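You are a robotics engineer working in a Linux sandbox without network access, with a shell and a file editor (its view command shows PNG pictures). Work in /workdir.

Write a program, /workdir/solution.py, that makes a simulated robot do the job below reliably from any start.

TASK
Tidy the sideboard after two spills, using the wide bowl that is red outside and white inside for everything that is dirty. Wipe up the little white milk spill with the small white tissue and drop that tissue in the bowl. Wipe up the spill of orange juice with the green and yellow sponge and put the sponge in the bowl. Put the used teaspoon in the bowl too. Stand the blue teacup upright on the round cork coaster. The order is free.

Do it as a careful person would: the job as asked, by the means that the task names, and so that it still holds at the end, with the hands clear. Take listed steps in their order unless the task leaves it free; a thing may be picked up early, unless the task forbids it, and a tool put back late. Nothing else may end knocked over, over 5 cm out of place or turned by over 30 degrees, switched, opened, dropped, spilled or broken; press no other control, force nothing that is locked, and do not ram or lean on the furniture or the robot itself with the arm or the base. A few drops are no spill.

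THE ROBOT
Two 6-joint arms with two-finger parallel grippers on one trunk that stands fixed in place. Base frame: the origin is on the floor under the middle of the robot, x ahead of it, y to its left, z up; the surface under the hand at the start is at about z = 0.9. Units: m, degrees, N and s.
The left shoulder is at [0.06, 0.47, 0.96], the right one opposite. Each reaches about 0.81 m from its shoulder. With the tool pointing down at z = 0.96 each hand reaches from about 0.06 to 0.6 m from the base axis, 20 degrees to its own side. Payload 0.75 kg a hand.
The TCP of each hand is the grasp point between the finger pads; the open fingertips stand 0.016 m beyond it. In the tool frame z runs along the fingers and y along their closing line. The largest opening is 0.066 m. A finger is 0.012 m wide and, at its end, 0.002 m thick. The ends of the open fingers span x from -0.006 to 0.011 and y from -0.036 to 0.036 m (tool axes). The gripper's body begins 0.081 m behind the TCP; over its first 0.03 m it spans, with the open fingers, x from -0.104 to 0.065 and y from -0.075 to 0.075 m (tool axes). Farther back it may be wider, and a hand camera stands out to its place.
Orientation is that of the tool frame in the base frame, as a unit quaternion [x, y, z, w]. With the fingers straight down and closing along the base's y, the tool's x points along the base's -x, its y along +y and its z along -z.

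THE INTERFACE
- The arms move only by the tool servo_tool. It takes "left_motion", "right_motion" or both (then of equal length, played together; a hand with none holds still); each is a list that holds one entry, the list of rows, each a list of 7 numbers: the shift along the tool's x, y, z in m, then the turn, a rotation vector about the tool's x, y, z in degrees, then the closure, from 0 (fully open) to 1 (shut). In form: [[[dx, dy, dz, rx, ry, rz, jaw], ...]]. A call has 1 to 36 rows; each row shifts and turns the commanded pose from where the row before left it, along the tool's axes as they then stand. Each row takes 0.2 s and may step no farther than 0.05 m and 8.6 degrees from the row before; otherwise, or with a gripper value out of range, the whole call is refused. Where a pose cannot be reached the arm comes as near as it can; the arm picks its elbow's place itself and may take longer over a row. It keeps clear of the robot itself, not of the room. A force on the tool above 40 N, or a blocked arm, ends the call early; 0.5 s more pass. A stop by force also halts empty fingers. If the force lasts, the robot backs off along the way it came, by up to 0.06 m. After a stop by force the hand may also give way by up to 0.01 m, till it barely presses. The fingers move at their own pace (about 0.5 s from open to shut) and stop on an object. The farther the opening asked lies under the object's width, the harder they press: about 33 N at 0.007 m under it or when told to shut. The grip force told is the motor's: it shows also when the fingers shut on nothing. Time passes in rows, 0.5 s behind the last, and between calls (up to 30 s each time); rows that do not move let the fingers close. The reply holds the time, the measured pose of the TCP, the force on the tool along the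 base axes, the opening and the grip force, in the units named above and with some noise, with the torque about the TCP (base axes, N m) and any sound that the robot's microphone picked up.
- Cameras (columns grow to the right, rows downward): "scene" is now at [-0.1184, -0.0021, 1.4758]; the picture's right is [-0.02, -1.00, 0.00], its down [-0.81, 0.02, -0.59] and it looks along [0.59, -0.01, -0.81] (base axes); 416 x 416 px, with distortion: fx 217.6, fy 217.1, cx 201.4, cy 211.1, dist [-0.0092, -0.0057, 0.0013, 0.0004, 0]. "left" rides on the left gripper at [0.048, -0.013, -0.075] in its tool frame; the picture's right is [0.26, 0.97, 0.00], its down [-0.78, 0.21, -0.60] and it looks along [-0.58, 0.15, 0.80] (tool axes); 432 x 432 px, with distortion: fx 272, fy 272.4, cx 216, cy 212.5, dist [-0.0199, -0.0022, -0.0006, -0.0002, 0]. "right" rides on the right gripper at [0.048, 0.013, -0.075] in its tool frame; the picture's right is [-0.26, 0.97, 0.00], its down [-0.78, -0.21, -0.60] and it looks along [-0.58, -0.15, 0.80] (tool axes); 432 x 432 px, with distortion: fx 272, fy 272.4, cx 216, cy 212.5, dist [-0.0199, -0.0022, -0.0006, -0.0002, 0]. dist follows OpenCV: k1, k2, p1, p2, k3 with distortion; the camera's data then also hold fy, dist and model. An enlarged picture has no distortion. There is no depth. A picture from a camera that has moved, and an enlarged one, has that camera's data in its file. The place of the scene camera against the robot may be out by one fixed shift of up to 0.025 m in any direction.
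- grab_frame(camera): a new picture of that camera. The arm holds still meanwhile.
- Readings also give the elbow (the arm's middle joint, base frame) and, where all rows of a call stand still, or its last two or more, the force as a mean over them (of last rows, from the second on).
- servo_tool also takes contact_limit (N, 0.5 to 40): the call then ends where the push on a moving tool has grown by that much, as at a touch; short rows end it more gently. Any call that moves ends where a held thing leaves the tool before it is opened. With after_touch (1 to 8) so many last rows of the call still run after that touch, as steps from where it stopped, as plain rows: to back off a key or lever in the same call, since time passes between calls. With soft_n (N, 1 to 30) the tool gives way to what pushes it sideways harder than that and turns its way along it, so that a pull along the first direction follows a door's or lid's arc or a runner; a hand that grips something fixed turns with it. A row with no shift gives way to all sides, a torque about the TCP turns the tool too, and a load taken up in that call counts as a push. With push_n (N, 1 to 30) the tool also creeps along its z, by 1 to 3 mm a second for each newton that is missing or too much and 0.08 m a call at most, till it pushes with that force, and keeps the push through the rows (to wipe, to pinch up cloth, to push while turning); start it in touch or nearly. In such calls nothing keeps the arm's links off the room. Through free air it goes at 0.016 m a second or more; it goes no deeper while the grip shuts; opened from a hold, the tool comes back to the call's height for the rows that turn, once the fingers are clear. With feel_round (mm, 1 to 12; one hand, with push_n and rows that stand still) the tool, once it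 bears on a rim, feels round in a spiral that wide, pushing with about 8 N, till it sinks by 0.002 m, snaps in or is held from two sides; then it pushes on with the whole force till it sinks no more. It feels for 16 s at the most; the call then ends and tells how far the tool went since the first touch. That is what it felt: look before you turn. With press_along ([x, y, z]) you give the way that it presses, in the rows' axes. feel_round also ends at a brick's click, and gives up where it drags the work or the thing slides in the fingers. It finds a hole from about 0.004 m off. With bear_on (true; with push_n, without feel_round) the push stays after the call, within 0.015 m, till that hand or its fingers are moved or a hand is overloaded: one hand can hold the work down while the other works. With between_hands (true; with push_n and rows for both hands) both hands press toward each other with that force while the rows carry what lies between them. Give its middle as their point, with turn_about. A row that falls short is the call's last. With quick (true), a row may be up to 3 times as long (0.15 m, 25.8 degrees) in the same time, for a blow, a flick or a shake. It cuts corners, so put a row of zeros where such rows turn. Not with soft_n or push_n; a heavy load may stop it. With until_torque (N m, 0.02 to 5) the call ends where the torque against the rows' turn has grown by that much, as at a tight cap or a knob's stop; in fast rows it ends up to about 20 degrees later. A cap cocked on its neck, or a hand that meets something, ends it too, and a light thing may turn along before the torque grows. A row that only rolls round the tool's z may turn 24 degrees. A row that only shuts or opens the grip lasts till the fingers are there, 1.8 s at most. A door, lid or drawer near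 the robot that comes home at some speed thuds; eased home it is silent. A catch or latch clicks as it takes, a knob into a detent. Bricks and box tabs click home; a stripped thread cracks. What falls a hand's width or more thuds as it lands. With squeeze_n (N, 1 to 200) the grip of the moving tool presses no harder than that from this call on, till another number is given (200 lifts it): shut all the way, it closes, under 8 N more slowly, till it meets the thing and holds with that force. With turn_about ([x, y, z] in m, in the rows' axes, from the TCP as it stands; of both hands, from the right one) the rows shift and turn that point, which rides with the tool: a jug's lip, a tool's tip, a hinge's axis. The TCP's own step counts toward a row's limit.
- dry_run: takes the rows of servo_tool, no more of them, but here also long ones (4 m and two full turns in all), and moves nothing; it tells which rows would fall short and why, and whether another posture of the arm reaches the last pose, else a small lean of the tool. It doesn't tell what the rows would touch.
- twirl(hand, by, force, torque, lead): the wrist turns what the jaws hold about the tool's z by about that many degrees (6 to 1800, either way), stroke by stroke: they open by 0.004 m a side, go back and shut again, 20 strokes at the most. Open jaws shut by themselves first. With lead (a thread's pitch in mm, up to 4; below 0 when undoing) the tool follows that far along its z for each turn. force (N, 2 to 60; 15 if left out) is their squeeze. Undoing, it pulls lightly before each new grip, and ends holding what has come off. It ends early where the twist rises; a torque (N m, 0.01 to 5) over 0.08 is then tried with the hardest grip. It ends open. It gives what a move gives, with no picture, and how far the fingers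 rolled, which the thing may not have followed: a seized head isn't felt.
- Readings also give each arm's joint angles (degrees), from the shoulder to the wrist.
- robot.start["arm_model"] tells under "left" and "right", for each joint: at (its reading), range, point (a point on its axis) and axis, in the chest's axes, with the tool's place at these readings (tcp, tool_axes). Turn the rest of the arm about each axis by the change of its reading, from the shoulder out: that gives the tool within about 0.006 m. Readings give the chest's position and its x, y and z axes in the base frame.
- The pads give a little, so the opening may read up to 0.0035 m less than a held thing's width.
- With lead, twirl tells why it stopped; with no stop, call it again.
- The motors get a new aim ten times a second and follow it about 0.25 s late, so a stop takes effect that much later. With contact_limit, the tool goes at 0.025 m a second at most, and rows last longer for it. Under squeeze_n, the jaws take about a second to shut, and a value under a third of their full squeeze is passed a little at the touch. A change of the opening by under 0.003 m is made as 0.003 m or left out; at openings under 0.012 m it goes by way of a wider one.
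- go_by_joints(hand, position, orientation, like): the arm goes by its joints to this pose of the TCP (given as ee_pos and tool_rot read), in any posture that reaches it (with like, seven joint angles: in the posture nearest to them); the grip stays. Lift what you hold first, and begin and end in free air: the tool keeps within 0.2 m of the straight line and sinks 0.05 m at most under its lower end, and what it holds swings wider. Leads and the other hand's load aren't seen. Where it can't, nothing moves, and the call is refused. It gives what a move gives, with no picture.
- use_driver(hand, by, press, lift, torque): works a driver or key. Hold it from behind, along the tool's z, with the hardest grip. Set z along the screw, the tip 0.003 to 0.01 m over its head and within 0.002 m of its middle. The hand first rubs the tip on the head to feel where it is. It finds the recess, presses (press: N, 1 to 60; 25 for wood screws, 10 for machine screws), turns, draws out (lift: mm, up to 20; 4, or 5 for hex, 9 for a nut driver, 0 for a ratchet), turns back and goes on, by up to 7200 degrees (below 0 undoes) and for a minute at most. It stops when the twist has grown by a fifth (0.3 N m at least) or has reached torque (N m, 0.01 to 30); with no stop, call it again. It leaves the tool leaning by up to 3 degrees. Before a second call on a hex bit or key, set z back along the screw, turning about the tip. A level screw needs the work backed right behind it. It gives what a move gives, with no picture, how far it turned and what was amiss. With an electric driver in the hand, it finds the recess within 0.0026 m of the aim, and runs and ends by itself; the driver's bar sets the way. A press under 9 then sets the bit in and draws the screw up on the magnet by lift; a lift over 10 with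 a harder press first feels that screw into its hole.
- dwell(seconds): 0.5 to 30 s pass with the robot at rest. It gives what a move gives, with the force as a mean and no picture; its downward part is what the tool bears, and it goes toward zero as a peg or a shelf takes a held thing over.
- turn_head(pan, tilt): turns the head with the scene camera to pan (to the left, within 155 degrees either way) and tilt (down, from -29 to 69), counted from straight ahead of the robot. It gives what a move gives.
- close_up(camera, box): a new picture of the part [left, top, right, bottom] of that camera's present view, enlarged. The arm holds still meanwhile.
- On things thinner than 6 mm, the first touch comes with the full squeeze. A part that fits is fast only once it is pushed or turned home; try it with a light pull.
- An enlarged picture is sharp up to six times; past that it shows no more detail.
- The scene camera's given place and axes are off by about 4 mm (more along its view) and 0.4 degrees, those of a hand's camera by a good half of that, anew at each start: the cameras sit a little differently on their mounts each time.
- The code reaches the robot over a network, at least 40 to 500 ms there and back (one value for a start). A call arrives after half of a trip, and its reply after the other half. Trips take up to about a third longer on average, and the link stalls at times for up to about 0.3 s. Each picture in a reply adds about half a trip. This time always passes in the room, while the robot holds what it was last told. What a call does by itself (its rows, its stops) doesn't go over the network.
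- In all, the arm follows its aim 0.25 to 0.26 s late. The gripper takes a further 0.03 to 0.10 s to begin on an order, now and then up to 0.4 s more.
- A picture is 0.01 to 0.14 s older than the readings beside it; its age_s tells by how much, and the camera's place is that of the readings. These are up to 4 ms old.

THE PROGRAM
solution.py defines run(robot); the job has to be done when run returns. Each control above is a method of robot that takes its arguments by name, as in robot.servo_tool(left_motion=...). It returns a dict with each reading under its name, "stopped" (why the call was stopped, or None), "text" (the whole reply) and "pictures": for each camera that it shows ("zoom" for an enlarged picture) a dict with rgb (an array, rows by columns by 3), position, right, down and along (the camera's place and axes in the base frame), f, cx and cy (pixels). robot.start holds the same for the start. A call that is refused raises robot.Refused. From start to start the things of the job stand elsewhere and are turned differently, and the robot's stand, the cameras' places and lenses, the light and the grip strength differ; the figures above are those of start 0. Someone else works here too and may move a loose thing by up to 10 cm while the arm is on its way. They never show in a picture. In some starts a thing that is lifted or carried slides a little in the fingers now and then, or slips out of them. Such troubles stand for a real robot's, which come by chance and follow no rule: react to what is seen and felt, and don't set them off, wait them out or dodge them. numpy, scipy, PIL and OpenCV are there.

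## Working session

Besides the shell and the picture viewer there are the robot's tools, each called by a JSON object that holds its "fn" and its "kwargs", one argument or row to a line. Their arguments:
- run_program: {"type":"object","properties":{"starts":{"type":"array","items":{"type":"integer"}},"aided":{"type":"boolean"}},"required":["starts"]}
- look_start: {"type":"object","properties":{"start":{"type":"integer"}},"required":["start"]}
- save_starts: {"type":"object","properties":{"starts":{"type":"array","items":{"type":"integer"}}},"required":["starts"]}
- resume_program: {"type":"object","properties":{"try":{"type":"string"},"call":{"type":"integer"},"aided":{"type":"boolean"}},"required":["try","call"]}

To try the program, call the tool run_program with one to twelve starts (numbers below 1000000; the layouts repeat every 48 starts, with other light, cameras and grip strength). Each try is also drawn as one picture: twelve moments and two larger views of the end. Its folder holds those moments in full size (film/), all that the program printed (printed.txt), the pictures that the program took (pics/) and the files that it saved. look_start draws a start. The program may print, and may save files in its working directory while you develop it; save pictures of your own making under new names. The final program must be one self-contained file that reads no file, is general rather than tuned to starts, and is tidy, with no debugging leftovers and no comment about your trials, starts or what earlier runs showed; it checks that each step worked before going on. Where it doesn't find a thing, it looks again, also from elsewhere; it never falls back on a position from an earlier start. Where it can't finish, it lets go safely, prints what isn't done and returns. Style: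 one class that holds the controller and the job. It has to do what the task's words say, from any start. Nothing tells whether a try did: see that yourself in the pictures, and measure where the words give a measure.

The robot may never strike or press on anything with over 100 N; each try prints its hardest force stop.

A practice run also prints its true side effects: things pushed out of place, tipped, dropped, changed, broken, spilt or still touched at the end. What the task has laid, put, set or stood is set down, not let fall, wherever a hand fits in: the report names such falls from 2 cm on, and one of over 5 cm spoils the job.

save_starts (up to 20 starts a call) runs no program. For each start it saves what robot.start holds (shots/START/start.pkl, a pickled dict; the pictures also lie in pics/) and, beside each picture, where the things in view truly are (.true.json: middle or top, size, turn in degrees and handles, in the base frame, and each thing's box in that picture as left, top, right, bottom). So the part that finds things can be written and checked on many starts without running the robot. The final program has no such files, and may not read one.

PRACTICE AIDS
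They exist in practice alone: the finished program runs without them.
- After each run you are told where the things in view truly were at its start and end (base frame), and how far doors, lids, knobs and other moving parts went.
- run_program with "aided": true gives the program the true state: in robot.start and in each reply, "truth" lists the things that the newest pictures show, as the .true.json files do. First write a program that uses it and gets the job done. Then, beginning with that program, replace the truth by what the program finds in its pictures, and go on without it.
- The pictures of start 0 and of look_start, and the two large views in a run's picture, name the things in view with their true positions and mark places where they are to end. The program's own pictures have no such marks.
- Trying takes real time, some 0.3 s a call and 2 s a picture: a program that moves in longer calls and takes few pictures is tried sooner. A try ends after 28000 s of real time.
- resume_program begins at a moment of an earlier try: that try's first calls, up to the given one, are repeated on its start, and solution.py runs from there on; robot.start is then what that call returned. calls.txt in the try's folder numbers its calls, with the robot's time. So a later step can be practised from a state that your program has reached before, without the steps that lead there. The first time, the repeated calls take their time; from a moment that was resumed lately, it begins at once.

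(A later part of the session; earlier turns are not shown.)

```bash
cd /workdir; cat src/e_look.py; cat exp/dev.py
```

```text
    # ------------------------------------------------------------------ looking

    def scene_view(self):
        """Three enlarged pictures of the head camera, joined to one strip across the sideboard."""
        tiles = [self.call("close_up", camera="scene", box=[left, self.strip, left + 140, self.strip + 140])
                 ["pictures"]["zoom"] for left in (0, 138, 276)]
        height, width = tiles[0]["rgb"].shape[:2]
        strip = np.zeros((height, 3 * width - 12, 3), np.uint8)
        for tile in tiles:
            shift = np.float32([[1, 0, tiles[0]["cx"] - tile["cx"]], [0, 1, tiles[0]["cy"] - tile["cy"]]])
            cv2.warpAffine(tile["rgb"], shift, strip.shape[1::-1], strip, cv2.INTER_LINEAR, cv2.BORDER_TRANSPARENT)
        return self.view_of(dict(tiles[0], rgb=strip), "scene")

    def hand_view(self, side):
        self.call("dwell", seconds=0.5)
        return self.view_of(self.call("grab_frame", camera=side)["pictures"][side], side)

    def aim_head(self, pan):
        self.call("turn_head", pan=float(pan), tilt=45)
        self.call("dwell", seconds=1)
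        self.strip = int(self.call("grab_frame", camera="scene")["pictures"]["scene"]["cy"]) - 58

    def survey(self):
        """Looks with the head camera and notes where the things are now."""
        self.scene = self.scene_view()
        self.take_in(self.scene)

    def flat_things(self, view):
        """The tissue, the spills and the spoon, as far as the view shows them on the sideboard."""
        shown = self.open_table(view)
        whites = [patch for patch in self.patches(view, "white", shown) if patch.crisp > 0.55]
        tissue = next((p for p in whites if p.radius > 0.02 and p.area > 0.002 and p.mottle > 0.02), None)
        found = {"tissue": tissue}
        for name, patches in (("milk", whites), ("juice", self.patches(view, "orange", shown))):
            found[name] = next((p for p in patches if p is not tissue and p.radius > 0.009
                                and p.mottle < 0.045 and p.whole > 0.5), None)
        found = {name: patch for name, patch in found.items() if patch}
        for patch in found.values():
            shown &= patch.distance > 0.004
        if "spoon" not in self.done:
            found["spoon"] = self.find_spoon(view, shown)
        return {name: thing for name, thing in found.items() if thing}

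    def take_in(self, view, names=("bowl", "cup", "coaster", "sponge", "tissue", "spoon", "milk", "juice")):
        """Notes which of the things a view shows, and keeps the outlines that help to calibrate."""
        wanted = set(names) - self.done - {load.name for load in self.load.values() if load}
        self.seen -= set(names)
        for name in sorted(wanted & set(SHAPES)):
            sighting = self.sight(view, name)
            if not sighting:
                continue
            self.seen.add(name)
            moved = np.linalg.norm(sighting.spot[:2] - self.things.get(name, np.full(2, np.inf))[:2])
            self.things[name] = sighting.spot
            if name == "cup" and (moved > 0.01 or len(self.handles) != 1):
                self.note_handle(view)
            if view.camera == "scene" and name not in self.handled and (moved > 0.003 or name not in self.marks):
                sighting.mark = self.marks[name] = "%s %d" % (name, len(self.sightings))
                self.sightings.append(sighting)
        if not wanted - set(SHAPES):
            return
        for name, found in self.flat_things(view).items():
            if name not in wanted:
                continue
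            if name in ("milk", "juice"):
                if name not in self.spills or found.area > self.spills[name].area:
                    self.spills[name] = found
            elif name == "spoon" or found.whole > 0.55 or name not in self.things:
                self.things[name] = np.r_[found.middle, found.yaw if name == "spoon" else 0]
                self.seen.add(name)

    def note_handle(self, view):
        """Where the handle doesn't show, it is before or behind the cup."""
        handle = self.find_handle(view)
        behind = np.arctan2(*(self.things["cup"][:2] - self.camera_pose(view)[0][:2])[::-1])
        self.handles = [behind, behind + np.pi] if handle is None else [handle]

    def compare(self, side):
        """Adds what a hand camera shows of the things just surveyed to the calibration."""
        view = self.hand_view(side)
        for name in self.seen & set(self.marks) - self.handled:
            sighting = self.sight(view, name)
            if sighting and np.linalg.norm(sighting.spot[:2] - self.things[name][:2]) < 0.06:
                sighting.mark = self.marks[name]
                self.sightings.append(sighting)
        self.calibrate()
        self.take_in(self.scene)
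        return view

    def viewpoint(self, side, target, heading, distance):
        """The easiest pose near that heading from which the hand camera sees the target."""
        angles = self.leaning_out(side, target, heading + np.arange(-30, 31, 15) * DEG, np.arange(0, 46, 9) * DEG)
        poses = np.concatenate([self.placing([0.048 - 0.5 * far, 0, 0.86 * far - 0.075], target, angles)
                                for far in (distance, distance - 0.04)])
        cost = (self.strain(side, poses, SPAN, margin=0.05) + 10 * np.abs(poses[:, 3] - heading)
                + 400 * np.maximum(TABLE + 0.16 - poses[:, 2], 0))
        return poses[cost.argmin()] if cost.min() < TOO_TIGHT else None

    def prepare(self):
        """Clears the view, finds the things and calibrates both arms."""
        for side in SHOULDER:
            self.jaw[side] = 0.0
            now = self.pose(side)
            inward = np.r_[SHOULDER[side][:2] + 0.22 * self.toward(self.bearing(side, now))[:2], 1.17, now[3:]]
            self.sweep(side, self.path(side, [now, inward, REST[side]], 12), 0.04)
        pan = 0.0
        for turn in (0, 20, -20):
            self.aim_head(turn)
            view = self.scene_view()
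            self.map_room(view)
            bowl = self.sight(view, "bowl")
            if bowl:
                pan = np.arctan2(bowl.spot[1], 0.6) / DEG
                break
        self.aim_head(pan)
        first = self.scene_view()
        self.map_room(first)
        self.scene = first
        self.take_in(first)
        for side in SHOULDER:
            self.align(side)
            self.rest(side)
        self.map_room(first)
        self.spills.clear()
        self.survey()

    def align(self, side):
        """Shows the hand camera the nearest known things from several sides."""
        names = sorted(self.marks, key=lambda name: np.linalg.norm(self.things[name][:2] - SHOULDER[side][:2]))
        for name, swing, distance in zip(names[:2] * 2, (0, 25, -45, -25), (0.3, 0.38, 0.36, 0.3)):
            target = np.r_[self.things[name][:2], TABLE + 0.03]
            turn = swing * DEG * np.sign(SHOULDER[side][1])
            pose = self.viewpoint(side, target, self.bearing(side, target) - turn, distance)
            if pose is not None:
                self.travel(side, pose)
                self.survey()
                self.compare(side)

    def locate(self, name):
        """Finds a thing or a spill: from the head, then with the arms away, then from the hands."""
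        def found():
            return name in self.seen or name in self.spills

        self.survey()
        if not found():
            for side in SHOULDER:
                if not self.load[side]:
                    self.rest(side)
            self.survey()
        places = [(self.back - 0.13, y) for y in (0.0, 0.15, -0.15, 0.3, -0.3)] + [(self.front + 0.12, y) for y in (0.3, -0.3)]
        for x, y in places:
            side = "left" if y >= 0 else "right"
            pose = self.viewpoint(side, np.array([x, y, TABLE]), self.bearing(side, [x, y]), 0.34)
            if not found() and pose is not None and not any(self.load.values()):
                self.use(side)
                self.grip(side, 0.0)
                self.travel(side, pose)
                self.take_in(self.hand_view(side))
        if not found():
            raise RuntimeError("the %s was not found" % name)

    def use(self, side):
        """Gets the other arm out of the way."""
        self.rest("right" if side == "left" else "left")


# ---- development tracing (not part of the final program)
import pickle, time, traceback, functools
np.set_printoptions(suppress=True, linewidth=200, precision=3)
LOG = open('log.txt', 'w'); DUMP = []; CALLS = open('moves.txt', 'w')
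def say(*a): print(*a, file=LOG, flush=True)
def _fmt(x):
    if isinstance(x, np.ndarray):
        if x.shape == (6,): return '[%.3f %.3f %.3f h%.0f r%.0f l%.0f]' % (*x[:3], *np.degrees(x[3:]))
        return str(x) if x.size < 8 else 'arr%s' % (x.shape,)
    if isinstance(x, SimpleNamespace): return '{%s}' % ' '.join('%s=%s' % (k, _fmt(v)) for k, v in vars(x).items() if k not in ('distance', 'glare', 'rgb', 'masks', 'hidden', 'lens', 'axes', 'basis', 'pivot'))
    if isinstance(x, (tuple, list)): return '(%s)' % ', '.join(map(_fmt, x))
    if isinstance(x, float): return '%.3f' % x
    return '' if callable(x) else str(x)
def _trace(name):
    f = getattr(SideboardJob, name)
    @functools.wraps(f)
    def g(self, *a, **k):
        t = time.process_time()
        try: r = f(self, *a, **k)
        except Exception as e:
            if not getattr(e, 'told', 0): say('%6.1f #%d !! %s: %r' % (self.state['time'], self.n, name, e)); e.told = 1
            raise
        side = a[0] if a and isinstance(a[0], str) and a[0] in SHOULDER else None
        tail = ' @%s g%.4f F%s' % (_fmt(self.pose(side)), self.state[side + '_opening'], np.round(self.state[side + '_wrist_force'])) if side and name in MOVES else ''
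        if name == 'survey': tail = ' '.join('%s%s' % (n, self.things[n].round(3)) for n in sorted(self.seen)) + ' ' + ' '.join('%s%s%.0f' % (n, s.middle, s.area * 1e4) for n, s in self.spills.items() if n not in self.done)
        if name == 'compare': r0 = None; tail = 'scene %s arm %s n%d' % ((self.errors['scene'] * [57, 57, 57, 1e3, 1e3, 1e3]).round(1), np.degrees(self.errors[side][:6]).round(1), len(self.sightings))
        if name == 'map_room': tail = 'front %.3f jugs %s' % (self.front, self.jugs)
        say('%6.1f #%d %s %s -> %s%s%s' % (self.state['time'], self.n, name, '' if name == 'map_room' else ' '.join(_fmt(x) for x in a), '' if r is None or name == 'compare' else _fmt(r), tail, ' cpu%.1f' % (time.process_time() - t) if time.process_time() - t > 3 else ''))
        return r
    setattr(SideboardJob, name, g)
MOVES = 'travel descend take let_go lift step_aside line'.split()
for _n in MOVES + 'survey compare map_room reach_for over_bowl residue in_bowl clear_spoon clear_milk clear_juice stand_cup recover'.split(): _trace(_n)
_call = SideboardJob.call; SideboardJob.n = 0
def _c(self, control, **k):
    r = _call(self, control, **k); self.n += 1
    for s in SHOULDER:
        if s + '_motion' in k: print(self.n, '%.1f' % self.state['time'], s[0], 'rows', len(k[s + '_motion'][0]), _fmt(self.pose(s)), 'lead', (self.lead[s] * [1e3, 1e3, 1e3, 57, 57, 57]).round(0), 'F', np.round(self.state[s + '_wrist_force']), 'g%.4f' % self.state[s + '_opening'], file=CALLS, flush=True)
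    if r.get('stopped'): say('   stop:', r['stopped'], '|', [l for l in r['text'].split('\n') if 'stopped' in l])
    odd = [l for l in r['text'].split('\n') if any(w in l for w in ('sound', 'heard', 'short', 'thud'))]
    if odd: say('   text:', odd)
    return r
SideboardJob.call = _c
_view = SideboardJob.view_of
def _v(self, picture, camera):
    p = dict(picture); p['rgb'] = cv2.imencode('.png', p['rgb'])[1]
    DUMP.append(dict(n=self.n, pic=p, cam=camera, state={k: v for k, v in self.state.items() if k not in ('pictures', 'text', 'arm_model')}, errors=dict(self.errors), things=dict(self.things), done=set(self.done), load={s: l and l.name for s, l in self.load.items()}, balance=dict(self.balance)))
    return _view(self, picture, camera)
SideboardJob.view_of = _v
def run(robot):
    job = SideboardJob(robot); t = time.process_time()
    try: job.run()
    except BaseException: say(traceback.format_exc()); raise
    finally: pickle.dump(DUMP, open('views.pkl', 'wb')); say('done', sorted(job.done), 'cpu %.0f' % (time.process_time() - t))
```

```bash
cd /workdir; cat src/f_job.py
```

```text
    # ------------------------------------------------------------------ taking and putting

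    def grasp_strain(self, side, poses, opening, ignore, load=None):
        """The strain at each pose and on the way down to it, with a small price on leaning."""
        return (np.maximum(self.strain(side, poses, opening, load, ignore),
                           self.strain(side, self.shifted(poses, 0.045 * UP), opening, load, ignore))
                + 4 * (poses[:, 4:] ** 2).sum(1))

    def hover(self, side, pose, height):
        """A place over the pose, drawn back toward the shoulder as far as the reach needs."""
        back = -self.toward(self.bearing(side, pose))
        ways = np.array([self.shifted(pose, height * UP + k * back) for k in (0, 0.02, 0.04, 0.07)])
        return ways[(self.strain(side, ways, SPAN / 2, self.load[side]) + np.arange(4)).argmin()]

    def reach_for(self, name, plan):
        """Goes over a thing by the grasp that plan gives, and plans anew if the thing has moved."""
        self.locate(name)
        for _ in range(4):
            spot, grasp = self.things[name], plan()
            if grasp.cost > TOO_TIGHT:
                raise RuntimeError("the %s is out of reach" % name)
            self.use(grasp.side)
            self.jaw[grasp.side] = 0.0
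            self.travel(grasp.side, self.hover(grasp.side, grasp.pose, 0.11))
            self.survey()
            view = self.compare(grasp.side)
            if name not in self.seen or name in SHAPES:
                by_head = self.seen & {name}
                self.take_in(view, [name])
                self.seen |= by_head
            if name not in self.seen:
                self.locate(name)
            if np.linalg.norm(self.things[name][:2] - spot[:2]) < 0.02:
                again = plan()
                if again.side == grasp.side and again.cost < TOO_TIGHT:
                    self.handled.add(name)
                    self.use(grasp.side)
                    self.jaw[grasp.side] = 1 - again.opening / SPAN
                    self.travel(grasp.side, self.shifted(again.pose, 0.05 * UP), (name, "handle"))
                    return again
        raise RuntimeError("the %s doesn't stay in place" % name)

    def take(self, side, name, squeeze, balls):
        """Shuts the jaws on a thing and lifts it; balls cover it, in the base frame."""
        self.grip(side, 1.0, squeeze_n=squeeze)
        self.grip(side, 1.0)
        if not self.holds(side, name):
            raise RuntimeError("the jaws shut beside the %s" % name)
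        now = self.pose(side)
        balls = np.array(balls, float)
        balls[:, :3] = self.frame(now).inv().apply(balls[:, :3] - now[:3])
        self.load[side] = SimpleNamespace(name=name, balls=balls, pose=now)
        del self.things[name]
        self.lift(side, 0.05)

    def let_go(self, side, opening, away=None):
        """Opens the jaws and leaves upward, or first by the given shift."""
        self.load[side] = None
        self.grip(side, 1 - opening / SPAN, squeeze_n=200)
        if away is not None:
            self.line(side, self.shifted(self.pose(side), away), 0.008)
        self.lift(side, 0.09)

    def over_bowl(self, side, plan, height):
        """Carries the load over the bowl to the pose that plan gives, wherever the bowl is by then."""
        for _ in range(4):
            bowl = self.things["bowl"]
            pose, cost = plan()
            if cost > TOO_TIGHT:
                raise RuntimeError("the bowl is out of reach")
            self.travel(side, self.hover(side, pose, height))
            self.survey()
            if np.linalg.norm(self.things["bowl"][:2] - bowl[:2]) < 0.008:
                self.line(side, self.shifted(pose, 0.5 * height * UP))
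                return pose
        raise RuntimeError("the bowl doesn't stay in place")

    def in_bowl(self, mask):
        """The area of the bowl's inside that this mask covers in the head camera's view."""
        points = self.places(self.chart(self.scene, mask & ~self.scene.hidden, SHAPES["bowl"][1]) > 0.5)
        return (np.linalg.norm(points - self.things["bowl"][:2], axis=1) < 0.086).sum() * CELL ** 2

    def stand_back(self, side):
        self.rest(side)
        self.survey()

    # ------------------------------------------------------------------ the spoon

    def spoon_into_bowl(self, side, end, lean):
        """The best pose to lay the spoon head down in the bowl; end is 1 with its head forward."""
        headings, slopes = np.array(list(product(np.arange(0, 360, 15) * DEG, np.array([28, 20, 10, 0]) * DEG))).T
        middles = (np.r_[self.things["bowl"][:2], TABLE + 0.062]
                   - end * np.c_[np.cos(headings), np.sin(headings), 0 * headings] * np.sin(slopes)[:, None] * 0.06)
        middles[:, 2] += 0.02 * (1 - slopes / slopes.max())
        poses = np.c_[middles, headings, 0 * headings, lean - end * slopes]
        cost = self.grasp_strain(side, poses, 0.02, ()) + 25 * (slopes.max() - slopes)
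        return poses[cost.argmin()], cost.min()

    def spoon_grasp(self):
        x, y, yaw = self.things["spoon"]
        options = []
        for side, end, lean in product(SHOULDER, (1, -1), np.arange(-20, 51, 10) * DEG):
            skews = np.arange(-40, 41, 10) * DEG
            angles = np.c_[yaw + (end < 0) * np.pi + skews, 0 * skews, 0 * skews + lean]
            poses = self.placing([0, 0, FINGERTIP - 0.003], [x, y, TABLE + 0.003 + 0.007 * abs(np.sin(lean))], angles)
            cost = (self.grasp_strain(side, poses, 0.045, ("spoon",)) + 40 * skews ** 2
                    + self.spoon_into_bowl(side, end, lean)[1])
            options.append(SimpleNamespace(side=side, end=end, opening=0.045, pose=poses[cost.argmin()], cost=cost.min()))
        return min(options, key=lambda option: option.cost)

    def clear_spoon(self):
        grasp = self.reach_for("spoon", self.spoon_grasp)
        side, along = grasp.side, self.toward(grasp.pose[3])
        self.descend(side, grasp.pose, feel=0.012)
        middle = np.r_[self.pose(side)[:2], TABLE + 0.008]
        self.take(side, "spoon", 200, [[*middle + k * along, 0.014] for k in (-0.06, -0.03, 0.03, 0.06)])
        pose = self.over_bowl(side, lambda: self.spoon_into_bowl(side, grasp.end, grasp.pose[5]), 0.11)
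        self.descend(side, pose)
        self.let_go(side, 0.022)
        self.stand_back(side)
        if "spoon" in self.seen or self.in_bowl(~self.scene.masks["white"]) < 1e-4:
            raise RuntimeError("the spoon is not in the bowl")
        self.done.add("spoon")

    # ------------------------------------------------------------------ wiping

    def lanes(self, points, heading, pitch, run_out):
        """The corners of a zigzag over the points, with its strokes along the heading."""
        axes = np.array([self.toward(heading)[:2], self.toward(heading + np.pi / 2)[:2]])
        low, high = (points @ axes.T).min(0), (points @ axes.T).max(0)
        count = int((high[1] - low[1]) / pitch) + 1
        offsets = (low[1] + high[1]) / 2 + pitch * (np.arange(count) - (count - 1) / 2)
        ends = [low[0] - run_out, high[0] + run_out]
        return np.array([[end, offset] for k, offset in enumerate(offsets) for end in ends[::(-1) ** k]]) @ axes

    def strokes(self, side, points, pad, angles, opening, load, pitch, run_out):
        """The easiest zigzag of the pad, a point of the tool, over the points; and its strain."""
        best = None
        for heading in self.bearing(side, points.mean(0)) + np.array([90, 0, 45, 135]) * DEG:
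            corners = self.lanes(points, heading, pitch, run_out)
            poses = np.array([self.placing(pad, np.r_[corner, TABLE], angles) for corner in corners])
            cost = self.grasp_strain(side, poses.reshape(-1, 6), opening, (), load).reshape(len(corners), -1).max(0)
            if best is None or cost.min() < best[1] - 2:
                best = poses[:, cost.argmin()], cost.min()
        return best

    def residue(self, name):
        """The places near a spill where the head camera still sees its colour."""
        spill, view = self.spills[name], self.scene
        rgb = cv2.GaussianBlur(self.chart(view, view.rgb, TABLE), (0, 0), 0.8)
        ground = cv2.medianBlur(np.uint8(np.clip(rgb, 0, 255)), 81).astype(np.float32)
        tint = spill.colour - ground
        share = ((rgb - ground) * tint).sum(2) / ((tint ** 2).sum(2) + 1)
        off = np.linalg.norm(rgb - ground - share[..., None] * tint, axis=2) / (np.linalg.norm(tint, axis=2) + 1)
        points = self.places((share > 0.5) & (off < 0.25) & self.open_table(view) & ~spill.glare)
        return points[np.linalg.norm(points - spill.middle, axis=1) < 0.1]

    def wipe(self, side, name, plan, touch):
        """Wipes a spill with what the hand holds until none of it is left."""
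        points = self.spills[name].points
        for _ in range(5):
            poses, cost = plan(points)
            if cost > TOO_TIGHT:
                raise RuntimeError("the %s is out of reach" % name)
            self.travel(side, self.shifted(poses[0], 0.05 * UP))
            self.descend(side, poses[0], feel=0.012 * touch)
            poses = self.shifted(poses, (self.pose(side)[2] - poses[0, 2] - 0.006) * touch * UP)
            for pose in [*poses[1:], *poses[-2::-1]]:
                self.line(side, pose, 0.01)
                self.settle(side, pose, (0, 0, 1 - touch), 1)
            self.lift(side, 0.06)
            self.step_aside(side, self.spills[name].middle)
            self.call("dwell", seconds=6)
            self.survey()
            points = self.residue(name)
            if len(points) * CELL ** 2 < 2e-5:
                self.done.add(name)
                return
        raise RuntimeError("some %s is left" % name)

    def step_aside(self, side, place):
        """Moves the hand low and not far, to where the head camera sees the place."""
        now = self.pose(side)
        poses = np.array([self.shifted(now, far * self.toward(way) + rise * UP) for far, way, rise
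                          in product((0.13, 0.17), np.arange(0, 360, 20) * DEG, (0, 0.04, 0.09))])
        centres, radii = self.balls(side, poses, 0.01, self.load[side])
        sight = self.camera_pose(self.scene)[0] - np.r_[place, TABLE]
        apart = np.linalg.norm(np.cross(centres - np.r_[place, TABLE], sight / np.linalg.norm(sight)), axis=2)
        cost = (self.strain(side, poses, 0.01, self.load[side], margin=0.03) + 60 * (poses[:, 2] - now[2])
                + 1000 * np.maximum(0.085 - (apart - radii).min(1), 0) + 600 * np.maximum(self.front + 0.09 - poses[:, 0], 0))
        self.travel(side, poses[cost.argmin()])

    # ------------------------------------------------------------------ the tissue and the milk

    def tissue_strokes(self, side, points):
        middle = points.mean(0)
        headings = self.bearing(side, middle) + np.array([0, -30, 30, -60, 60, -90, 90]) * DEG
        angles = self.leaning_out(side, middle, headings, np.arange(0, 56, 5) * DEG)
        return self.strokes(side, points, [0, 0, FINGERTIP + 0.002], angles, 0.002, None, 0.016, 0.02)

    def tissue_into_bowl(self, side):
        bowl = np.r_[self.things["bowl"][:2], TABLE + 0.075]
        angles = self.leaning_out(side, bowl, np.arange(0, 360, 20) * DEG, np.arange(0, 61, 5) * DEG)
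        poses = self.placing([0, 0, FINGERTIP + 0.01], bowl, angles)
        cost = self.grasp_strain(side, poses, 0.04, ()) + np.abs(self.wrap(poses[:, 3] - self.bearing(side, bowl)))
        return poses[cost.argmin()], cost.min()

    def tissue_grasp(self):
        options = []
        for side in SHOULDER:
            angles = np.array(list(product(np.arange(0, 360, 15) * DEG, [0], np.arange(0, 46, 5) * DEG)))
            poses = self.placing([0, 0, FINGERTIP], np.r_[self.things["tissue"][:2], TABLE], angles)
            poses[:, 2] += 0.007 * np.sin(poses[:, 5])
            cost = (self.grasp_strain(side, poses, 0.05, ("tissue",)) + self.tissue_into_bowl(side)[1]
                    + np.abs(self.wrap(poses[:, 3] - self.bearing(side, poses))))
            if "milk" in self.spills and "milk" not in self.done:
                spot = self.things.pop("tissue")
                cost += self.tissue_strokes(side, self.spills["milk"].points)[1]
                self.things["tissue"] = spot
            options.append(SimpleNamespace(side=side, opening=0.05, pose=poses[cost.argmin()], cost=cost.min()))
        return min(options, key=lambda option: option.cost)

    def clear_milk(self):
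        grasp = self.reach_for("tissue", self.tissue_grasp)
        side = grasp.side
        self.descend(side, grasp.pose, feel=0.012)
        self.take(side, "tissue", 200, [[*self.things["tissue"][:2], TABLE - 0.01, 0.04]])
        if "milk" not in self.done:
            self.locate("milk")
            self.wipe(side, "milk", lambda points: self.tissue_strokes(side, points), touch=True)
        pose = self.over_bowl(side, lambda: self.tissue_into_bowl(side), 0.1)
        self.line(side, pose)
        self.let_go(side, 0.05)
        self.stand_back(side)
        if "tissue" in self.seen:
            raise RuntimeError("the tissue is not in the bowl")
        self.done.add("tissue")

    # ------------------------------------------------------------------ the sponge and the juice

    def sponge_grasp(self):
        """The sponge is as wide as the jaws, so they slide over a corner and pinch that."""
        x, y, yaw = self.things["sponge"]
        options = []
        for side, a, b, end, lean in product(SHOULDER, (1, -1), (1, -1), (1, -1), np.arange(0, 31, 10) * DEG):
            long, short = a * self.toward(yaw), b * self.toward(yaw + np.pi / 2)
            out = (long + short) / np.sqrt(2)
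            corner = np.array([x, y, TABLE + 0.005 + 0.007 * np.sin(lean)]) + 0.048 * long + 0.0325 * short
            heading = np.arctan2(out[1], out[0]) + (end > 0) * np.pi
            pose = self.placing([0, 0, 0], corner - 0.003 * out + FINGERTIP * np.cos(lean) * UP, [heading, 0, lean])[0]
            cost = self.grasp_strain(side, np.array([pose, self.shifted(pose, -0.031 * out)]), SPAN, ("sponge",)).max()
            wet = [np.linalg.norm(s.points - pose[:2], axis=1).min() for n, s in self.spills.items() if n not in self.done]
            cost += (30 * lean + 150 * max(0.05 - min(wet, default=1), 0) + 300 * max(self.front + 0.04 - pose[0], 0)
                     + 2 * (end < 0) + 30 * np.linalg.norm(self.things["bowl"][:2] - SHOULDER[side][:2]))
            options.append(SimpleNamespace(side=side, end=end, out=out, opening=SPAN, pose=pose, cost=cost))
        return min(options, key=lambda option: option.cost)

    def sponge_into_bowl(self, side, end):
        load = self.load[side]
        headings, dips = np.array(list(product(np.arange(0, 360, 15) * DEG, np.arange(0, 46, 7.5) * DEG))).T
        angles = np.c_[headings, 0 * headings, load.pose[5] - end * dips]
        poses = self.placing(load.balls[0, :3], np.r_[self.things["bowl"][:2], TABLE + 0.064], angles)
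        cost = self.grasp_strain(side, poses, 0.04, ()) + 20 * (dips - 15 * DEG) ** 2
        return poses[cost.argmin()], cost.min()

    def clear_juice(self):
        grasp = self.reach_for("sponge", self.sponge_grasp)
        side, inside = grasp.side, self.shifted(grasp.pose, -0.031 * grasp.out)
        self.descend(side, grasp.pose)
        self.line(side, inside, 0.006)
        self.settle(side, inside)
        self.take(side, "sponge", 200, [[*self.things["sponge"][:2], TABLE + 0.016, 0.045]])
        load = self.load[side]
        if "juice" not in self.done:
            self.locate("juice")
            angles = np.array([[h, 0, load.pose[5] - grasp.end * 15 * DEG] for h in np.arange(0, 360, 15) * DEG])
            pad = load.balls[0, :3] + self.frame(load.pose).inv().apply(-0.0125 * UP)
            self.wipe(side, "juice", lambda points: self.strokes(side, points, pad, angles, 0.01, load, 0.035, 0.015), touch=False)
        pose = self.over_bowl(side, lambda: self.sponge_into_bowl(side, grasp.end), 0.09)
        self.descend(side, pose)
        self.let_go(side, SPAN, 0.02 * UP - 0.015 * grasp.end * self.toward(pose[3]))
        self.stand_back(side)
        if self.in_bowl(self.scene.masks["green"] | self.scene.masks["yellow"]) < 0.003:
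            raise RuntimeError("the sponge is not in the bowl")
        self.things.pop("sponge", None)
        self.done.add("sponge")

    # ------------------------------------------------------------------ the cup

    def rim_poses(self, side, place, hand, lean, headings):
        """Poses that pinch the rim of a cup at this place, with the cup to the tool's left (1) or right."""
        across = np.c_[-np.sin(headings), np.cos(headings), 0 * headings]
        points = np.r_[place[:2], place[2] + 0.05] - hand * 0.04 * across
        return np.c_[points, headings, 0 * headings + hand * 8 * DEG, 0 * headings + lean]

    def rim_choice(self, side, place, hand, lean, ignore):
        poses = self.rim_poses(side, place, hand, lean, self.bearing(side, place) + np.arange(-120, 121, 12) * DEG)
        cost = self.grasp_strain(side, poses, 0.04, ignore) + 10 * lean ** 2
        cost += np.abs(self.wrap(poses[:, 3] - self.bearing(side, place)))
        return poses[cost.argmin()], cost.min()

    def cup_place(self):
        on_coaster = np.linalg.norm(self.things["cup"][:2] - self.things["coaster"][:2]) < 0.04
        return np.r_[self.things["cup"][:2], TABLE + 0.006 * on_coaster]

    def cup_grasp(self):
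        """The grasp that brings the cup to the coaster, or to a free spot for the other arm."""
        grips = list(product(SHOULDER, (1, -1), np.arange(0, 51, 10) * DEG))
        coaster = np.r_[self.things["coaster"][:2], TABLE + 0.006]
        picks = {grip: self.rim_choice(grip[0], self.cup_place(), *grip[1:], ("cup", "coaster")) for grip in grips}
        away = ("cup", "handle", "coaster")
        puts = {grip: self.rim_choice(grip[0], coaster, *grip[1:], away)[1] for grip in grips}
        ways = [(picks[grip][1] + puts[grip], grip, None) for grip in grips]
        firsts = [grip for grip in grips if picks[grip][1] < TOO_TIGHT]
        seconds = [grip for grip in grips if puts[grip] < TOO_TIGHT]
        if seconds and min(way[0] for way in ways) > RELAY_PRICE:
            for x, y in product(np.arange(self.front + 0.09, self.back - 0.07, 0.035), np.arange(-0.2, 0.21, 0.035)):
                spot = np.array([x, y, TABLE])
                if min(gap.min() for gap in self.gaps(spot + [[0, 0, 0.01], [0, 0, 0.055]], 0.045, ("cup", "handle"))) > 0.02:
                    there = {grip: self.rim_choice(grip[0], spot, *grip[1:], away)[1] for grip in set(firsts + seconds)}
                    onward = RELAY_PRICE + min(there[grip] + puts[grip] for grip in seconds)
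                    ways += [(picks[grip][1] + there[grip] + onward, grip, spot) for grip in firsts]
        cost, grip, relay = min(ways, key=lambda way: way[0])
        return SimpleNamespace(side=grip[0], hand=grip[1], relay=relay, opening=0.04, pose=picks[grip][0],
                               cost=cost if relay is None else cost / 2)

    def move_cup(self):
        """Takes the cup by its rim and stands it on the coaster, or on the way to it."""
        grasp = self.reach_for("cup", self.cup_grasp)
        side, centre = grasp.side, self.cup_place()
        self.descend(side, grasp.pose)
        balls = [[*centre + 0.035 * UP, 0.04]] + [[*centre + 0.045 * UP + 0.057 * self.toward(h), 0.014] for h in self.handles]
        self.take(side, "cup", 25, balls)
        for _ in range(4):
            place = np.r_[self.things["coaster"][:2], TABLE + 0.006] if grasp.relay is None else grasp.relay
            pose = self.rim_choice(side, place, grasp.hand, grasp.pose[5], ("coaster",))[0]
            self.travel(side, self.shifted(pose, 0.04 * UP), ("coaster",))
            self.survey()
            if grasp.relay is not None or np.linalg.norm(self.things["coaster"][:2] - place[:2]) < 0.015:
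                break
        self.descend(side, pose, feel=0.02)
        self.things["cup"] = place * [1, 1, 0]
        self.handles = []
        self.let_go(side, 0.04)
        self.stand_back(side)

    def stand_cup(self):
        self.locate("coaster")
        for _ in range(4):
            self.locate("cup")
            if np.linalg.norm(self.things["cup"][:2] - self.things["coaster"][:2]) < 0.018:
                self.done.add("cup")
                return
            self.move_cup()
        raise RuntimeError("the cup is not on the coaster")

    # ------------------------------------------------------------------ the job

    def recover(self):
        """Puts down what a hand still holds and takes both arms away."""
        for side in SHOULDER:
            load = self.load[side]
            if load:
                self.load[side] = None
            self.lift(side, 0.03) if self.pose(side)[2] < TABLE + 0.1 else None
            self.grip(side, 0.4, squeeze_n=200)
            if self.pose(side)[2] < TABLE + 0.15:
                self.lift(side, 0.09)
            self.rest(side)

    def run(self):
        steps = {"spoon": self.clear_spoon, "tissue": self.clear_milk, "sponge": self.clear_juice, "cup": self.stand_cup}
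        troubles = {}
        self.prepare()
        for _ in range(2):
            for name, step in steps.items():
                for _ in range(3):
                    if name not in self.done:
                        try:
                            step()
                        except RuntimeError as trouble:
                            troubles[name] = trouble
                            self.recover()
        for name in steps:
            if name not in self.done:
                print("Not done: the %s, as %s." % (name, troubles[name]))


def run(robot):
    SideboardJob(robot).run()
```

```bash
cd /workdir; cat exp/mkset.py; cat tools/off.py; cat tools/ed.py; cat tools/geo.py | head -60; cat exp/resume.py; ls runs | tr '\n' ' '
```

```text
"""perception set: per run the views of prepare(), strips rebuilt from the tiles in pics/"""
import sys,json; sys.path.insert(0,'/workdir/tools')
from off import *
from geo import truth_of, load as loadpic
from scipy.optimize import least_squares
def strip_of(tiles):
    mid=tiles[1]; h,w=mid['rgb'].shape[:2]; s=np.zeros((h,3*w,3),np.uint8); cx=mid['cx']+w
    for t in (tiles[0],tiles[2],mid):
        k=mid['f']/t['f']; cv2.warpAffine(t['rgb'],np.float32([[k,0,cx-k*t['cx']],[0,k,mid['cy']-k*t['cy']]]),s.shape[1::-1],s,cv2.INTER_LINEAR,cv2.BORDER_TRANSPARENT)
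    return dict(mid,cx=cx,rgb=cv2.imencode('.png',s)[1])
Z={"scene": np.zeros(6), "left": np.zeros(12), "right": np.zeros(12)}
out=[]; full={}
for r in sorted(glob.glob('runs/011_*')):
    L=pickle.load(open(r+'/log.pkl','rb')); s=int(r.split('start')[1])
    out.append(dict(name=r[5:],start=s,cam='scene',pic=strip_of([l['pic'] for l in L[1:4]]),state=L[1]['state'],errors=Z,things={},balance={},done=set()))
for r in sorted(glob.glob('runs/01[56]_*')):
    D=pickle.load(open(r+'/views.pkl','rb')); zs=sorted(glob.glob(r+'/pics/*_zoom.png'),key=lambda f:int(f.split('/')[-1].split('_')[0])); k=0
    for d in D:
        if d['cam']=='scene':
            if 3*k+3<=len(zs): d['pic']=strip_of([loadpic(f[:-4]) for f in zs[3*k:3*k+3]])
            else: print('missing',r,k)
            k+=1
    pickle.dump(D,open(r+'/views.pkl','wb'))
    w=loadpic(sorted(glob.glob(r+'/pics/*_scene.png'))[2][:-4]); w['rgb']=cv2.imencode('.png',w['rgb'])[1]
    out.append(dict(D[18],name=r[5:],start=int(r.split('start')[1]),things={},wide=w))
X=[]
for d in out:
    T=truth_of(d['start']); job=job_of(d); v=view_of(job,d); S=[s for s in (job.sight(v,n) for n in M.SHAPES) if s and TN[s.name] in T]
    def res(p):
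        o=[]
        for k,s in enumerate(S):
            sp=true_spot(T,s.name); sp[2]=s.spot[2]
            o.append((job.beyond(s.name,sp,job.ground(v,s.pixels,M.SHAPES[s.name][1],p[:6]))-p[6+k])/0.001/np.sqrt(len(s.pixels))*3)
        return np.r_[np.concatenate(o),p[:3]/(0.4*M.DEG),p[3:6]/0.015]
    r=least_squares(res,np.zeros(6+len(S))); X.append(np.r_[r.x,r.cost]) if len(S)==4 else print('only',len(S))
    d['errors']=dict(d['errors'],scene=r.x[:6]); d['T']=T
X=np.array(X)*([57]*3+[1000]*7+[1]); print('mean',X.mean(0)); print('std',X.std(0))
pickle.dump(out,open('exp/set.pkl','wb'))
"""offline replay helpers"""
import pickle, sys, glob, importlib.util, numpy as np, cv2
from types import SimpleNamespace
sys.path.insert(0, '/workdir/tools')
from montage import montage
np.set_printoptions(suppress=True, linewidth=200, precision=3)
spec = importlib.util.spec_from_file_location('clean', '/workdir/clean.py'); M = importlib.util.module_from_spec(spec); spec.loader.exec_module(M)
def load(run): return pickle.load(open(glob.glob('/workdir/runs/%s/views.pkl' % run)[0], 'rb'))
def job_of(d, job=None):
    if job is None: job = M.SideboardJob(SimpleNamespace(start=d['state']))
    job.state = dict(d['state']); job.errors = dict(d['errors']); job.things = dict(d['things']); job.balance = dict(d['balance']); job.done = set(d['done'])
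    return job
def view_of(job, d):
    p = dict(d['pic']); p['rgb'] = cv2.imdecode(p['rgb'], 1)
    return job.view_of(p, d['cam'])
def bgr(x): return np.ascontiguousarray(np.uint8(np.clip(x, 0, 255))[..., ::-1])
def truth(d): return {t['name']: t for t in d['state'].get('truth', [])} if isinstance(d['state'].get('truth'), list) else d['state'].get('truth')
TN = {'bowl': 'noodle bowl', 'cup': 'teacup', 'coaster': 'coaster', 'sponge': 'sponge', 'spoon': 'teaspoon', 'tissue': 'small tissue'}
def true_spot(T, n):
    t = T.get(TN[n])
    if t is None: return None
    c = np.array((t.get('centre') or t.get('top'))[:2]); yaw = np.radians(t.get('yaw', 0))
    if n == 'cup': c = c - 0.013 * np.array([np.cos(yaw), np.sin(yaw)])
    return np.r_[c, yaw]
def sub(f,a,b):
    f='/workdir/src/'+f+'.py' if '/' not in f else f
    s=open(f).read(); assert s.count(a)==1,(f,a[:60],s.count(a)); open(f,'w').write(s.replace(a,b))
def method(f,name,text):
    """replace a whole method (with its decorator) by text"""
    import re
    f='/workdir/src/'+f+'.py'; s=open(f).read()
    m=re.search(r'(    @staticmethod\n)?    def %s\(.*?(?=\n(?:    @staticmethod\n)?    def |\n    # -----|\n\ndef run|\Z)'%name,s,re.S); assert m,name
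    open(f,'w').write(s[:m.start()]+text.lstrip('\n')+s[m.end()+(0 if text else 1):])
import numpy as np, json, pickle, cv2
from scipy.spatial.transform import Rotation as Rot
from scipy.optimize import least_squares
def cam_R(p): return np.array([p['right'],p['down'],p['along']],float).T
def project(p,X,R=None,t=None):
    R=cam_R(p) if R is None else R; t=np.array(p['position']) if t is None else t
    d=(np.atleast_2d(X)-t)@R
    x,y=d[:,0]/d[:,2],d[:,1]/d[:,2]
    k1,k2,p1,p2,k3=p.get('dist',[0]*5)
    r2=x*x+y*y; s=1+k1*r2+k2*r2*r2
    xd=x*s+2*p1*x*y+p2*(r2+2*x*x); yd=y*s+p1*(r2+2*y*y)+2*p2*x*y
    return np.c_[p['cx']+p['f']*xd,p['cy']+p.get('fy',p['f'])*yd]
def circle(c,r,z,n=90):
    a=np.linspace(0,2*np.pi,n,endpoint=False)
    return np.c_[c[0]+r*np.cos(a),c[1]+r*np.sin(a),np.full(n,z)]
def load(f):
    p=json.load(open(f+'.json')); p['rgb']=cv2.imread(f+'.png')[:,:,::-1].copy()
    for k in('position','right','down','along'): p[k]=np.array(p[k])
    return p
def things(lst):
    d={}
    for x in lst:
        if 'centre' in x: d.setdefault(x['name'],x)
    return d
def truth_of(i):
    d={}
    for c in ['scene','left','right']:
        for k,v in things(json.load(open(f'/workdir/shots/{i}/pics/000_{c}.true.json'))['things']).items(): d.setdefault(k,v)
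    return d
def draw_truth(p,d,scale=2,R=None,t=None):
    im=cv2.resize(p['rgb'][:,:,::-1],None,fx=scale,fy=scale,interpolation=cv2.INTER_CUBIC).copy()
    def poly(X):
        uv=(project(p,X,R,t)+0.5)*scale-0.5
        cv2.polylines(im,[np.round(uv*16).astype(np.int32)],True,(0,255,255),1,cv2.LINE_AA,4)
    if 'noodle bowl' in d: poly(circle(d['noodle bowl']['centre'],0.0945,0.985))
    if 'coaster' in d: poly(circle(d['coaster']['centre'],0.05,0.906))
    if 'sponge' in d:
        c=np.array(d['sponge']['corners']); c[:,2]=0.932; poly(c)
    if 'teacup' in d:
        y=np.radians(d['teacup']['yaw']); c=np.array(d['teacup']['centre'][:2])-0.013*np.array([np.cos(y),np.sin(y)])
        poly(circle(c,0.043,0.962))
    if 'small tissue' in d: poly(np.array(d['small tissue']['own_corners']))
    if 'teaspoon' in d:
        y=np.radians(d['teaspoon']['yaw']); c=np.array(d['teaspoon']['centre']); e=0.07*np.array([np.cos(y),np.sin(y),0]); poly(np.array([c-e,c+e]))
    return im

def restore(job, run_name, n):
    D = pickle.load(open('/workdir/runs/%s/views.pkl' % run_name, 'rb'))
    d = [d for d in D if d['n'] <= n][-1]
    job.errors, job.things, job.done, job.balance = dict(d['errors']), dict(d['things']), set(d['done']), dict(d['balance'])
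    job.handled = set(TN_ALL)
    job.front, job.back = 0.22, 0.672
    job.strip = 150
    return D
TN_ALL = 'bowl cup coaster sponge spoon tissue'.split()
def snap(job, cam, tag):
    r = job.call('grab_frame', camera=cam); cv2.imwrite('snap_%s.png' % tag, r['pictures'][cam]['rgb'][..., ::-1])
    say(tag, [(t['name'], t['centre']) for t in r.get('truth', []) if t['name'] in ('small tissue', 'sponge', 'teaspoon', 'teacup', 'noodle bowl')])
def run(robot):
    job = SideboardJob(robot)
    try: experiment(job)
    except BaseException: say(traceback.format_exc()); raise
002_start1 004_start0 005_start0 005_start3 005_start9 006_start9 007_start9 008_start9 009_start9 010_start9 011_start0 011_start21 011_start22 011_start25 011_start29 011_start32 011_start38 011_start4 011_start5 011_start6 012_start9 013_start9 014_start9 015_start9 016_start0 016_start2 016_start22 016_start25 016_start5 016_start6 017_start6 018_start6 
```

```bash
cd /workdir; cat exp/t8.py; cat exp/t7.py | head -50; cat shots/0/pics/000_scene.true.json | head -c 2500
```

```text
import sys; sys.path.insert(0,'/workdir/tools')
from off import *
from scipy import ndimage
from itertools import product
J=M.SideboardJob; DEG=M.DEG
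S=pickle.load(open('/tmp/spoonset.pkl','rb'))
for s in S:
    sh=ndimage.binary_erosion(s['shown'],iterations=2); s['sh']=sh
    rgb=cv2.GaussianBlur(s['rgb'].astype(np.float32),(0,0),0.7); s['f']=rgb[tuple(ndimage.distance_transform_edt(~sh,return_distances=False,return_indices=True))]
    s['g']=cv2.medianBlur(np.uint8(s['f']),31).astype(np.float32)
    t=s['t']; s['vis']=J.sample(sh.astype(float),t[:2]+np.linspace(-.065,.065,14)[:,None]*J.toward(t[2])[:2]).mean()
def score(s,dark,fl,sur,base,edge):
    rgb,ground=s['f'],s['g']
    glint=np.maximum(rgb-ground,0)[...,2]+dark*np.maximum(ground-rgb,0)[...,:2].mean(2)
    if edge:
        L=rgb.mean(2); glint=glint*(1-edge/2)+edge*np.hypot(cv2.Sobel(L,-1,1,0),cv2.Sobel(L,-1,0,1))/4
    glint=np.minimum(glint/(0.35*ground.mean(2)+12),1)*s['sh']
    ovals=cv2.GaussianBlur(glint,(0,0),6)-sur*cv2.GaussianBlur(glint,(0,0),20)
    peaks=(ovals==cv2.dilate(ovals,np.ones((15,15))))&(ovals>0.1)
    heads=J.places(peaks)[np.argsort(-ovals[peaks])[:10]]
    heads=(heads[:,None]+np.array(list(product(np.arange(-2,3)*0.004,repeat=2)))).reshape(-1,2)
    if not len(heads): return 0,0
    angles=np.arange(0,2*np.pi,3*DEG); along=np.c_[np.cos(angles),np.sin(angles)]; eye=s['eye']
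    slant=((heads-eye[:2])/(eye[2]-.9))[:,None,None]*np.linspace(0.004,-0.006,14)[:,None]
    line=heads[:,None,None]+along[:,None]*np.linspace(0.03,0.11,14)[:,None]+slant
    aside=(along[:,::-1]*[-0.012,0.012])[:,None]; glint=cv2.GaussianBlur(glint,(0,0),1.3)
    ridge=np.minimum(J.sample(glint,line)-fl*np.maximum(J.sample(glint,line+aside),J.sample(glint,line-aside)),0.5).mean(2)
    sc=np.sqrt(np.maximum(ridge+base,0)*np.maximum(J.sample(ovals,heads),0)[:,None])
    t=s['t']; near=np.linalg.norm(heads-t[:2],axis=1)<0.1
    good=(np.linalg.norm(heads-t[:2]-0.046*J.toward(t[2])[:2],axis=1)<0.02)[:,None]&(np.abs(J.wrap(angles+np.pi-t[2]))<15*DEG)
    return (sc*good).max(),(sc*~near[:,None]).max()
for p in eval(sys.argv[1]):
    R=[(s['name'],s['vis'],*score(s,*p)) for s in S]
    print(p,'true',[(n,round(float(t),2)) for n,v,t,f in sorted([r for r in R if r[1]>0.9],key=lambda r:r[2])[:4]],'false',[(n,round(float(f),2)) for n,v,t,f in sorted(R,key=lambda r:-r[3])[:4]],flush=True)
import sys; sys.path.insert(0,'/workdir/tools')
from off import *
from geo import truth_of
out=[]
def add(name,job,v,T,jug=True):
    tx=np.array(T['small tissue']['centre'][:2]); job.jugs=[tx+[0.148,0.715]]
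    got={}
    job.find_spoon=lambda view,shown: got.update(shown=shown.copy())
    job.done=set(); job.flat_things(v)
    out.append(dict(name=name,rgb=np.uint8(np.clip(job.chart(v,v.rgb,0.908),0,255)),shown=got['shown'],eye=job.camera_pose(v)[0],t=true_spot(T,'spoon')))
for d in pickle.load(open('exp/set.pkl','rb')):
    job=job_of(d); v=view_of(job,d); T=d['T']
    job.map_room(view_of(job,dict(d,pic=d['wide'])) if 'wide' in d else v)
    for n in M.SHAPES: job.things[n]=job.sight(v,n).spot
    add(d['name'][4:],job,v,T)
    if 'wide' in d:
        D=load(d['name']); things=dict(job.things)
        for h in D[:22]:
            if h['cam']!='scene':
                job_of(h,job); job.errors=D[18]['errors']; job.things=things; add(d['name'][4:]+' '+h['cam'][0]+str(h['n']),job,view_of(job,h),T)
pickle.dump(out,open('/tmp/spoonset.pkl','wb')); print(len(out))
{"time_s": 0.0, "things": [{"name": "small tissue", "centre": [0.409, -0.133, 0.905], "corners": [[0.475, -0.163, 0.906], [0.429, -0.067, 0.9], [0.348, -0.113, 0.9], [0.39, -0.201, 0.9]], "top_z": 0.917, "own_corners": [[0.348, -0.113, 0.9], [0.39, -0.201, 0.9], [0.475, -0.163, 0.906], [0.429, -0.067, 0.9]], "lies_open": 0.92, "box": [220, 174, 257, 200]}, {"name": "noodle bowl", "centre": [0.344, 0.038, 0.942], "size": [0.19, 0.187, 0.085], "yaw": 87.0, "tilt": 0, "foot_top_z": [0.9, 0.985], "box": [159, 164, 220, 209]}, {"name": "teaspoon", "centre": [0.536, 0.386, 0.907], "size": [0.14, 0.029, 0.014], "yaw": -96.0, "tilt": 0, "foot_top_z": [0.9, 0.914], "handles": [[0.538, 0.405, 0.907]], "box": [86, 162, 120, 167]}, {"name": "sponge", "centre": [0.336, 0.201, 0.916], "corners": [[0.37, 0.243, 0.917], [0.31, 0.248, 0.903], [0.303, 0.159, 0.903], [0.362, 0.154, 0.903]], "top_z": 0.932, "box": [124, 191, 158, 212]},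 {"name": "teacup", "centre": [0.3, -0.286, 0.931], "size": [0.112, 0.086, 0.062], "yaw": -30.0, "tilt": 0, "foot_top_z": [0.9, 0.962], "handles": [[0.346, -0.312, 0.94]], "box": [278, 189, 308, 218]}, {"name": "coaster", "top": [0.545, 0.035, 0.906], "size": [0.08, 0.08], "yaw": -52.0}, {"name": "spare vacuum jug", "centre": [0.595, -0.455, 1.067], "size": [0.188, 0.128, 0.334], "yaw": 107.0, "tilt": 0, "foot_top_z": [0.9, 1.234], "handles": [[0.618, -0.53, 1.158]]}, {"name": "purple towel", "centre": [0.578, -0.618, 1.111], "corners": [[0.698, -0.983, 1.11], [0.686, -0.289, 1.101], [0.536, -0.302, 1.066], [0.48, -0.931, 0.906]], "top_z": 1.256, "own_corners": [[0.589, -0.356, 0.903], [0.48, -0.931, 0.906], [0.689, -0.972, 1.101], [0.701, -0.31, 1.101]], "lies_open": 0.24, "box": [278, 49, 425, 174]}, {"name": "spare vacuum jug", "centre": [0.595, -0.63, 1.067], "size": [0.188, 0.128, 0.334], "yaw": 107.0, "tilt": 0, "foot_top_z": [0.9, 1.234], "handles": [[0.618, -0.705, 1.158]], "box": [331, 152, 364, 164]}, {"name": "coaster", "centre": [0.545, 0.035, 0.903], "size": [0.1, 0.1, 0.006], "yaw": -52.0, "tilt": 0, "foot_top_z": [0.9, 0.906], "box": [180, 153, 205, 166]}, {"name": "spare vacuum jug", "centre": [0.594, -0.805, 1.055], "size": [0.188, 0.128, 0.31], "yaw": 107.0, "tilt": 0, "foot_top_z": [0.9, 1.21], "handles": [[0.617, -0.88, 1.134]], "box": [375, 155, 402, 164]}]}
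```

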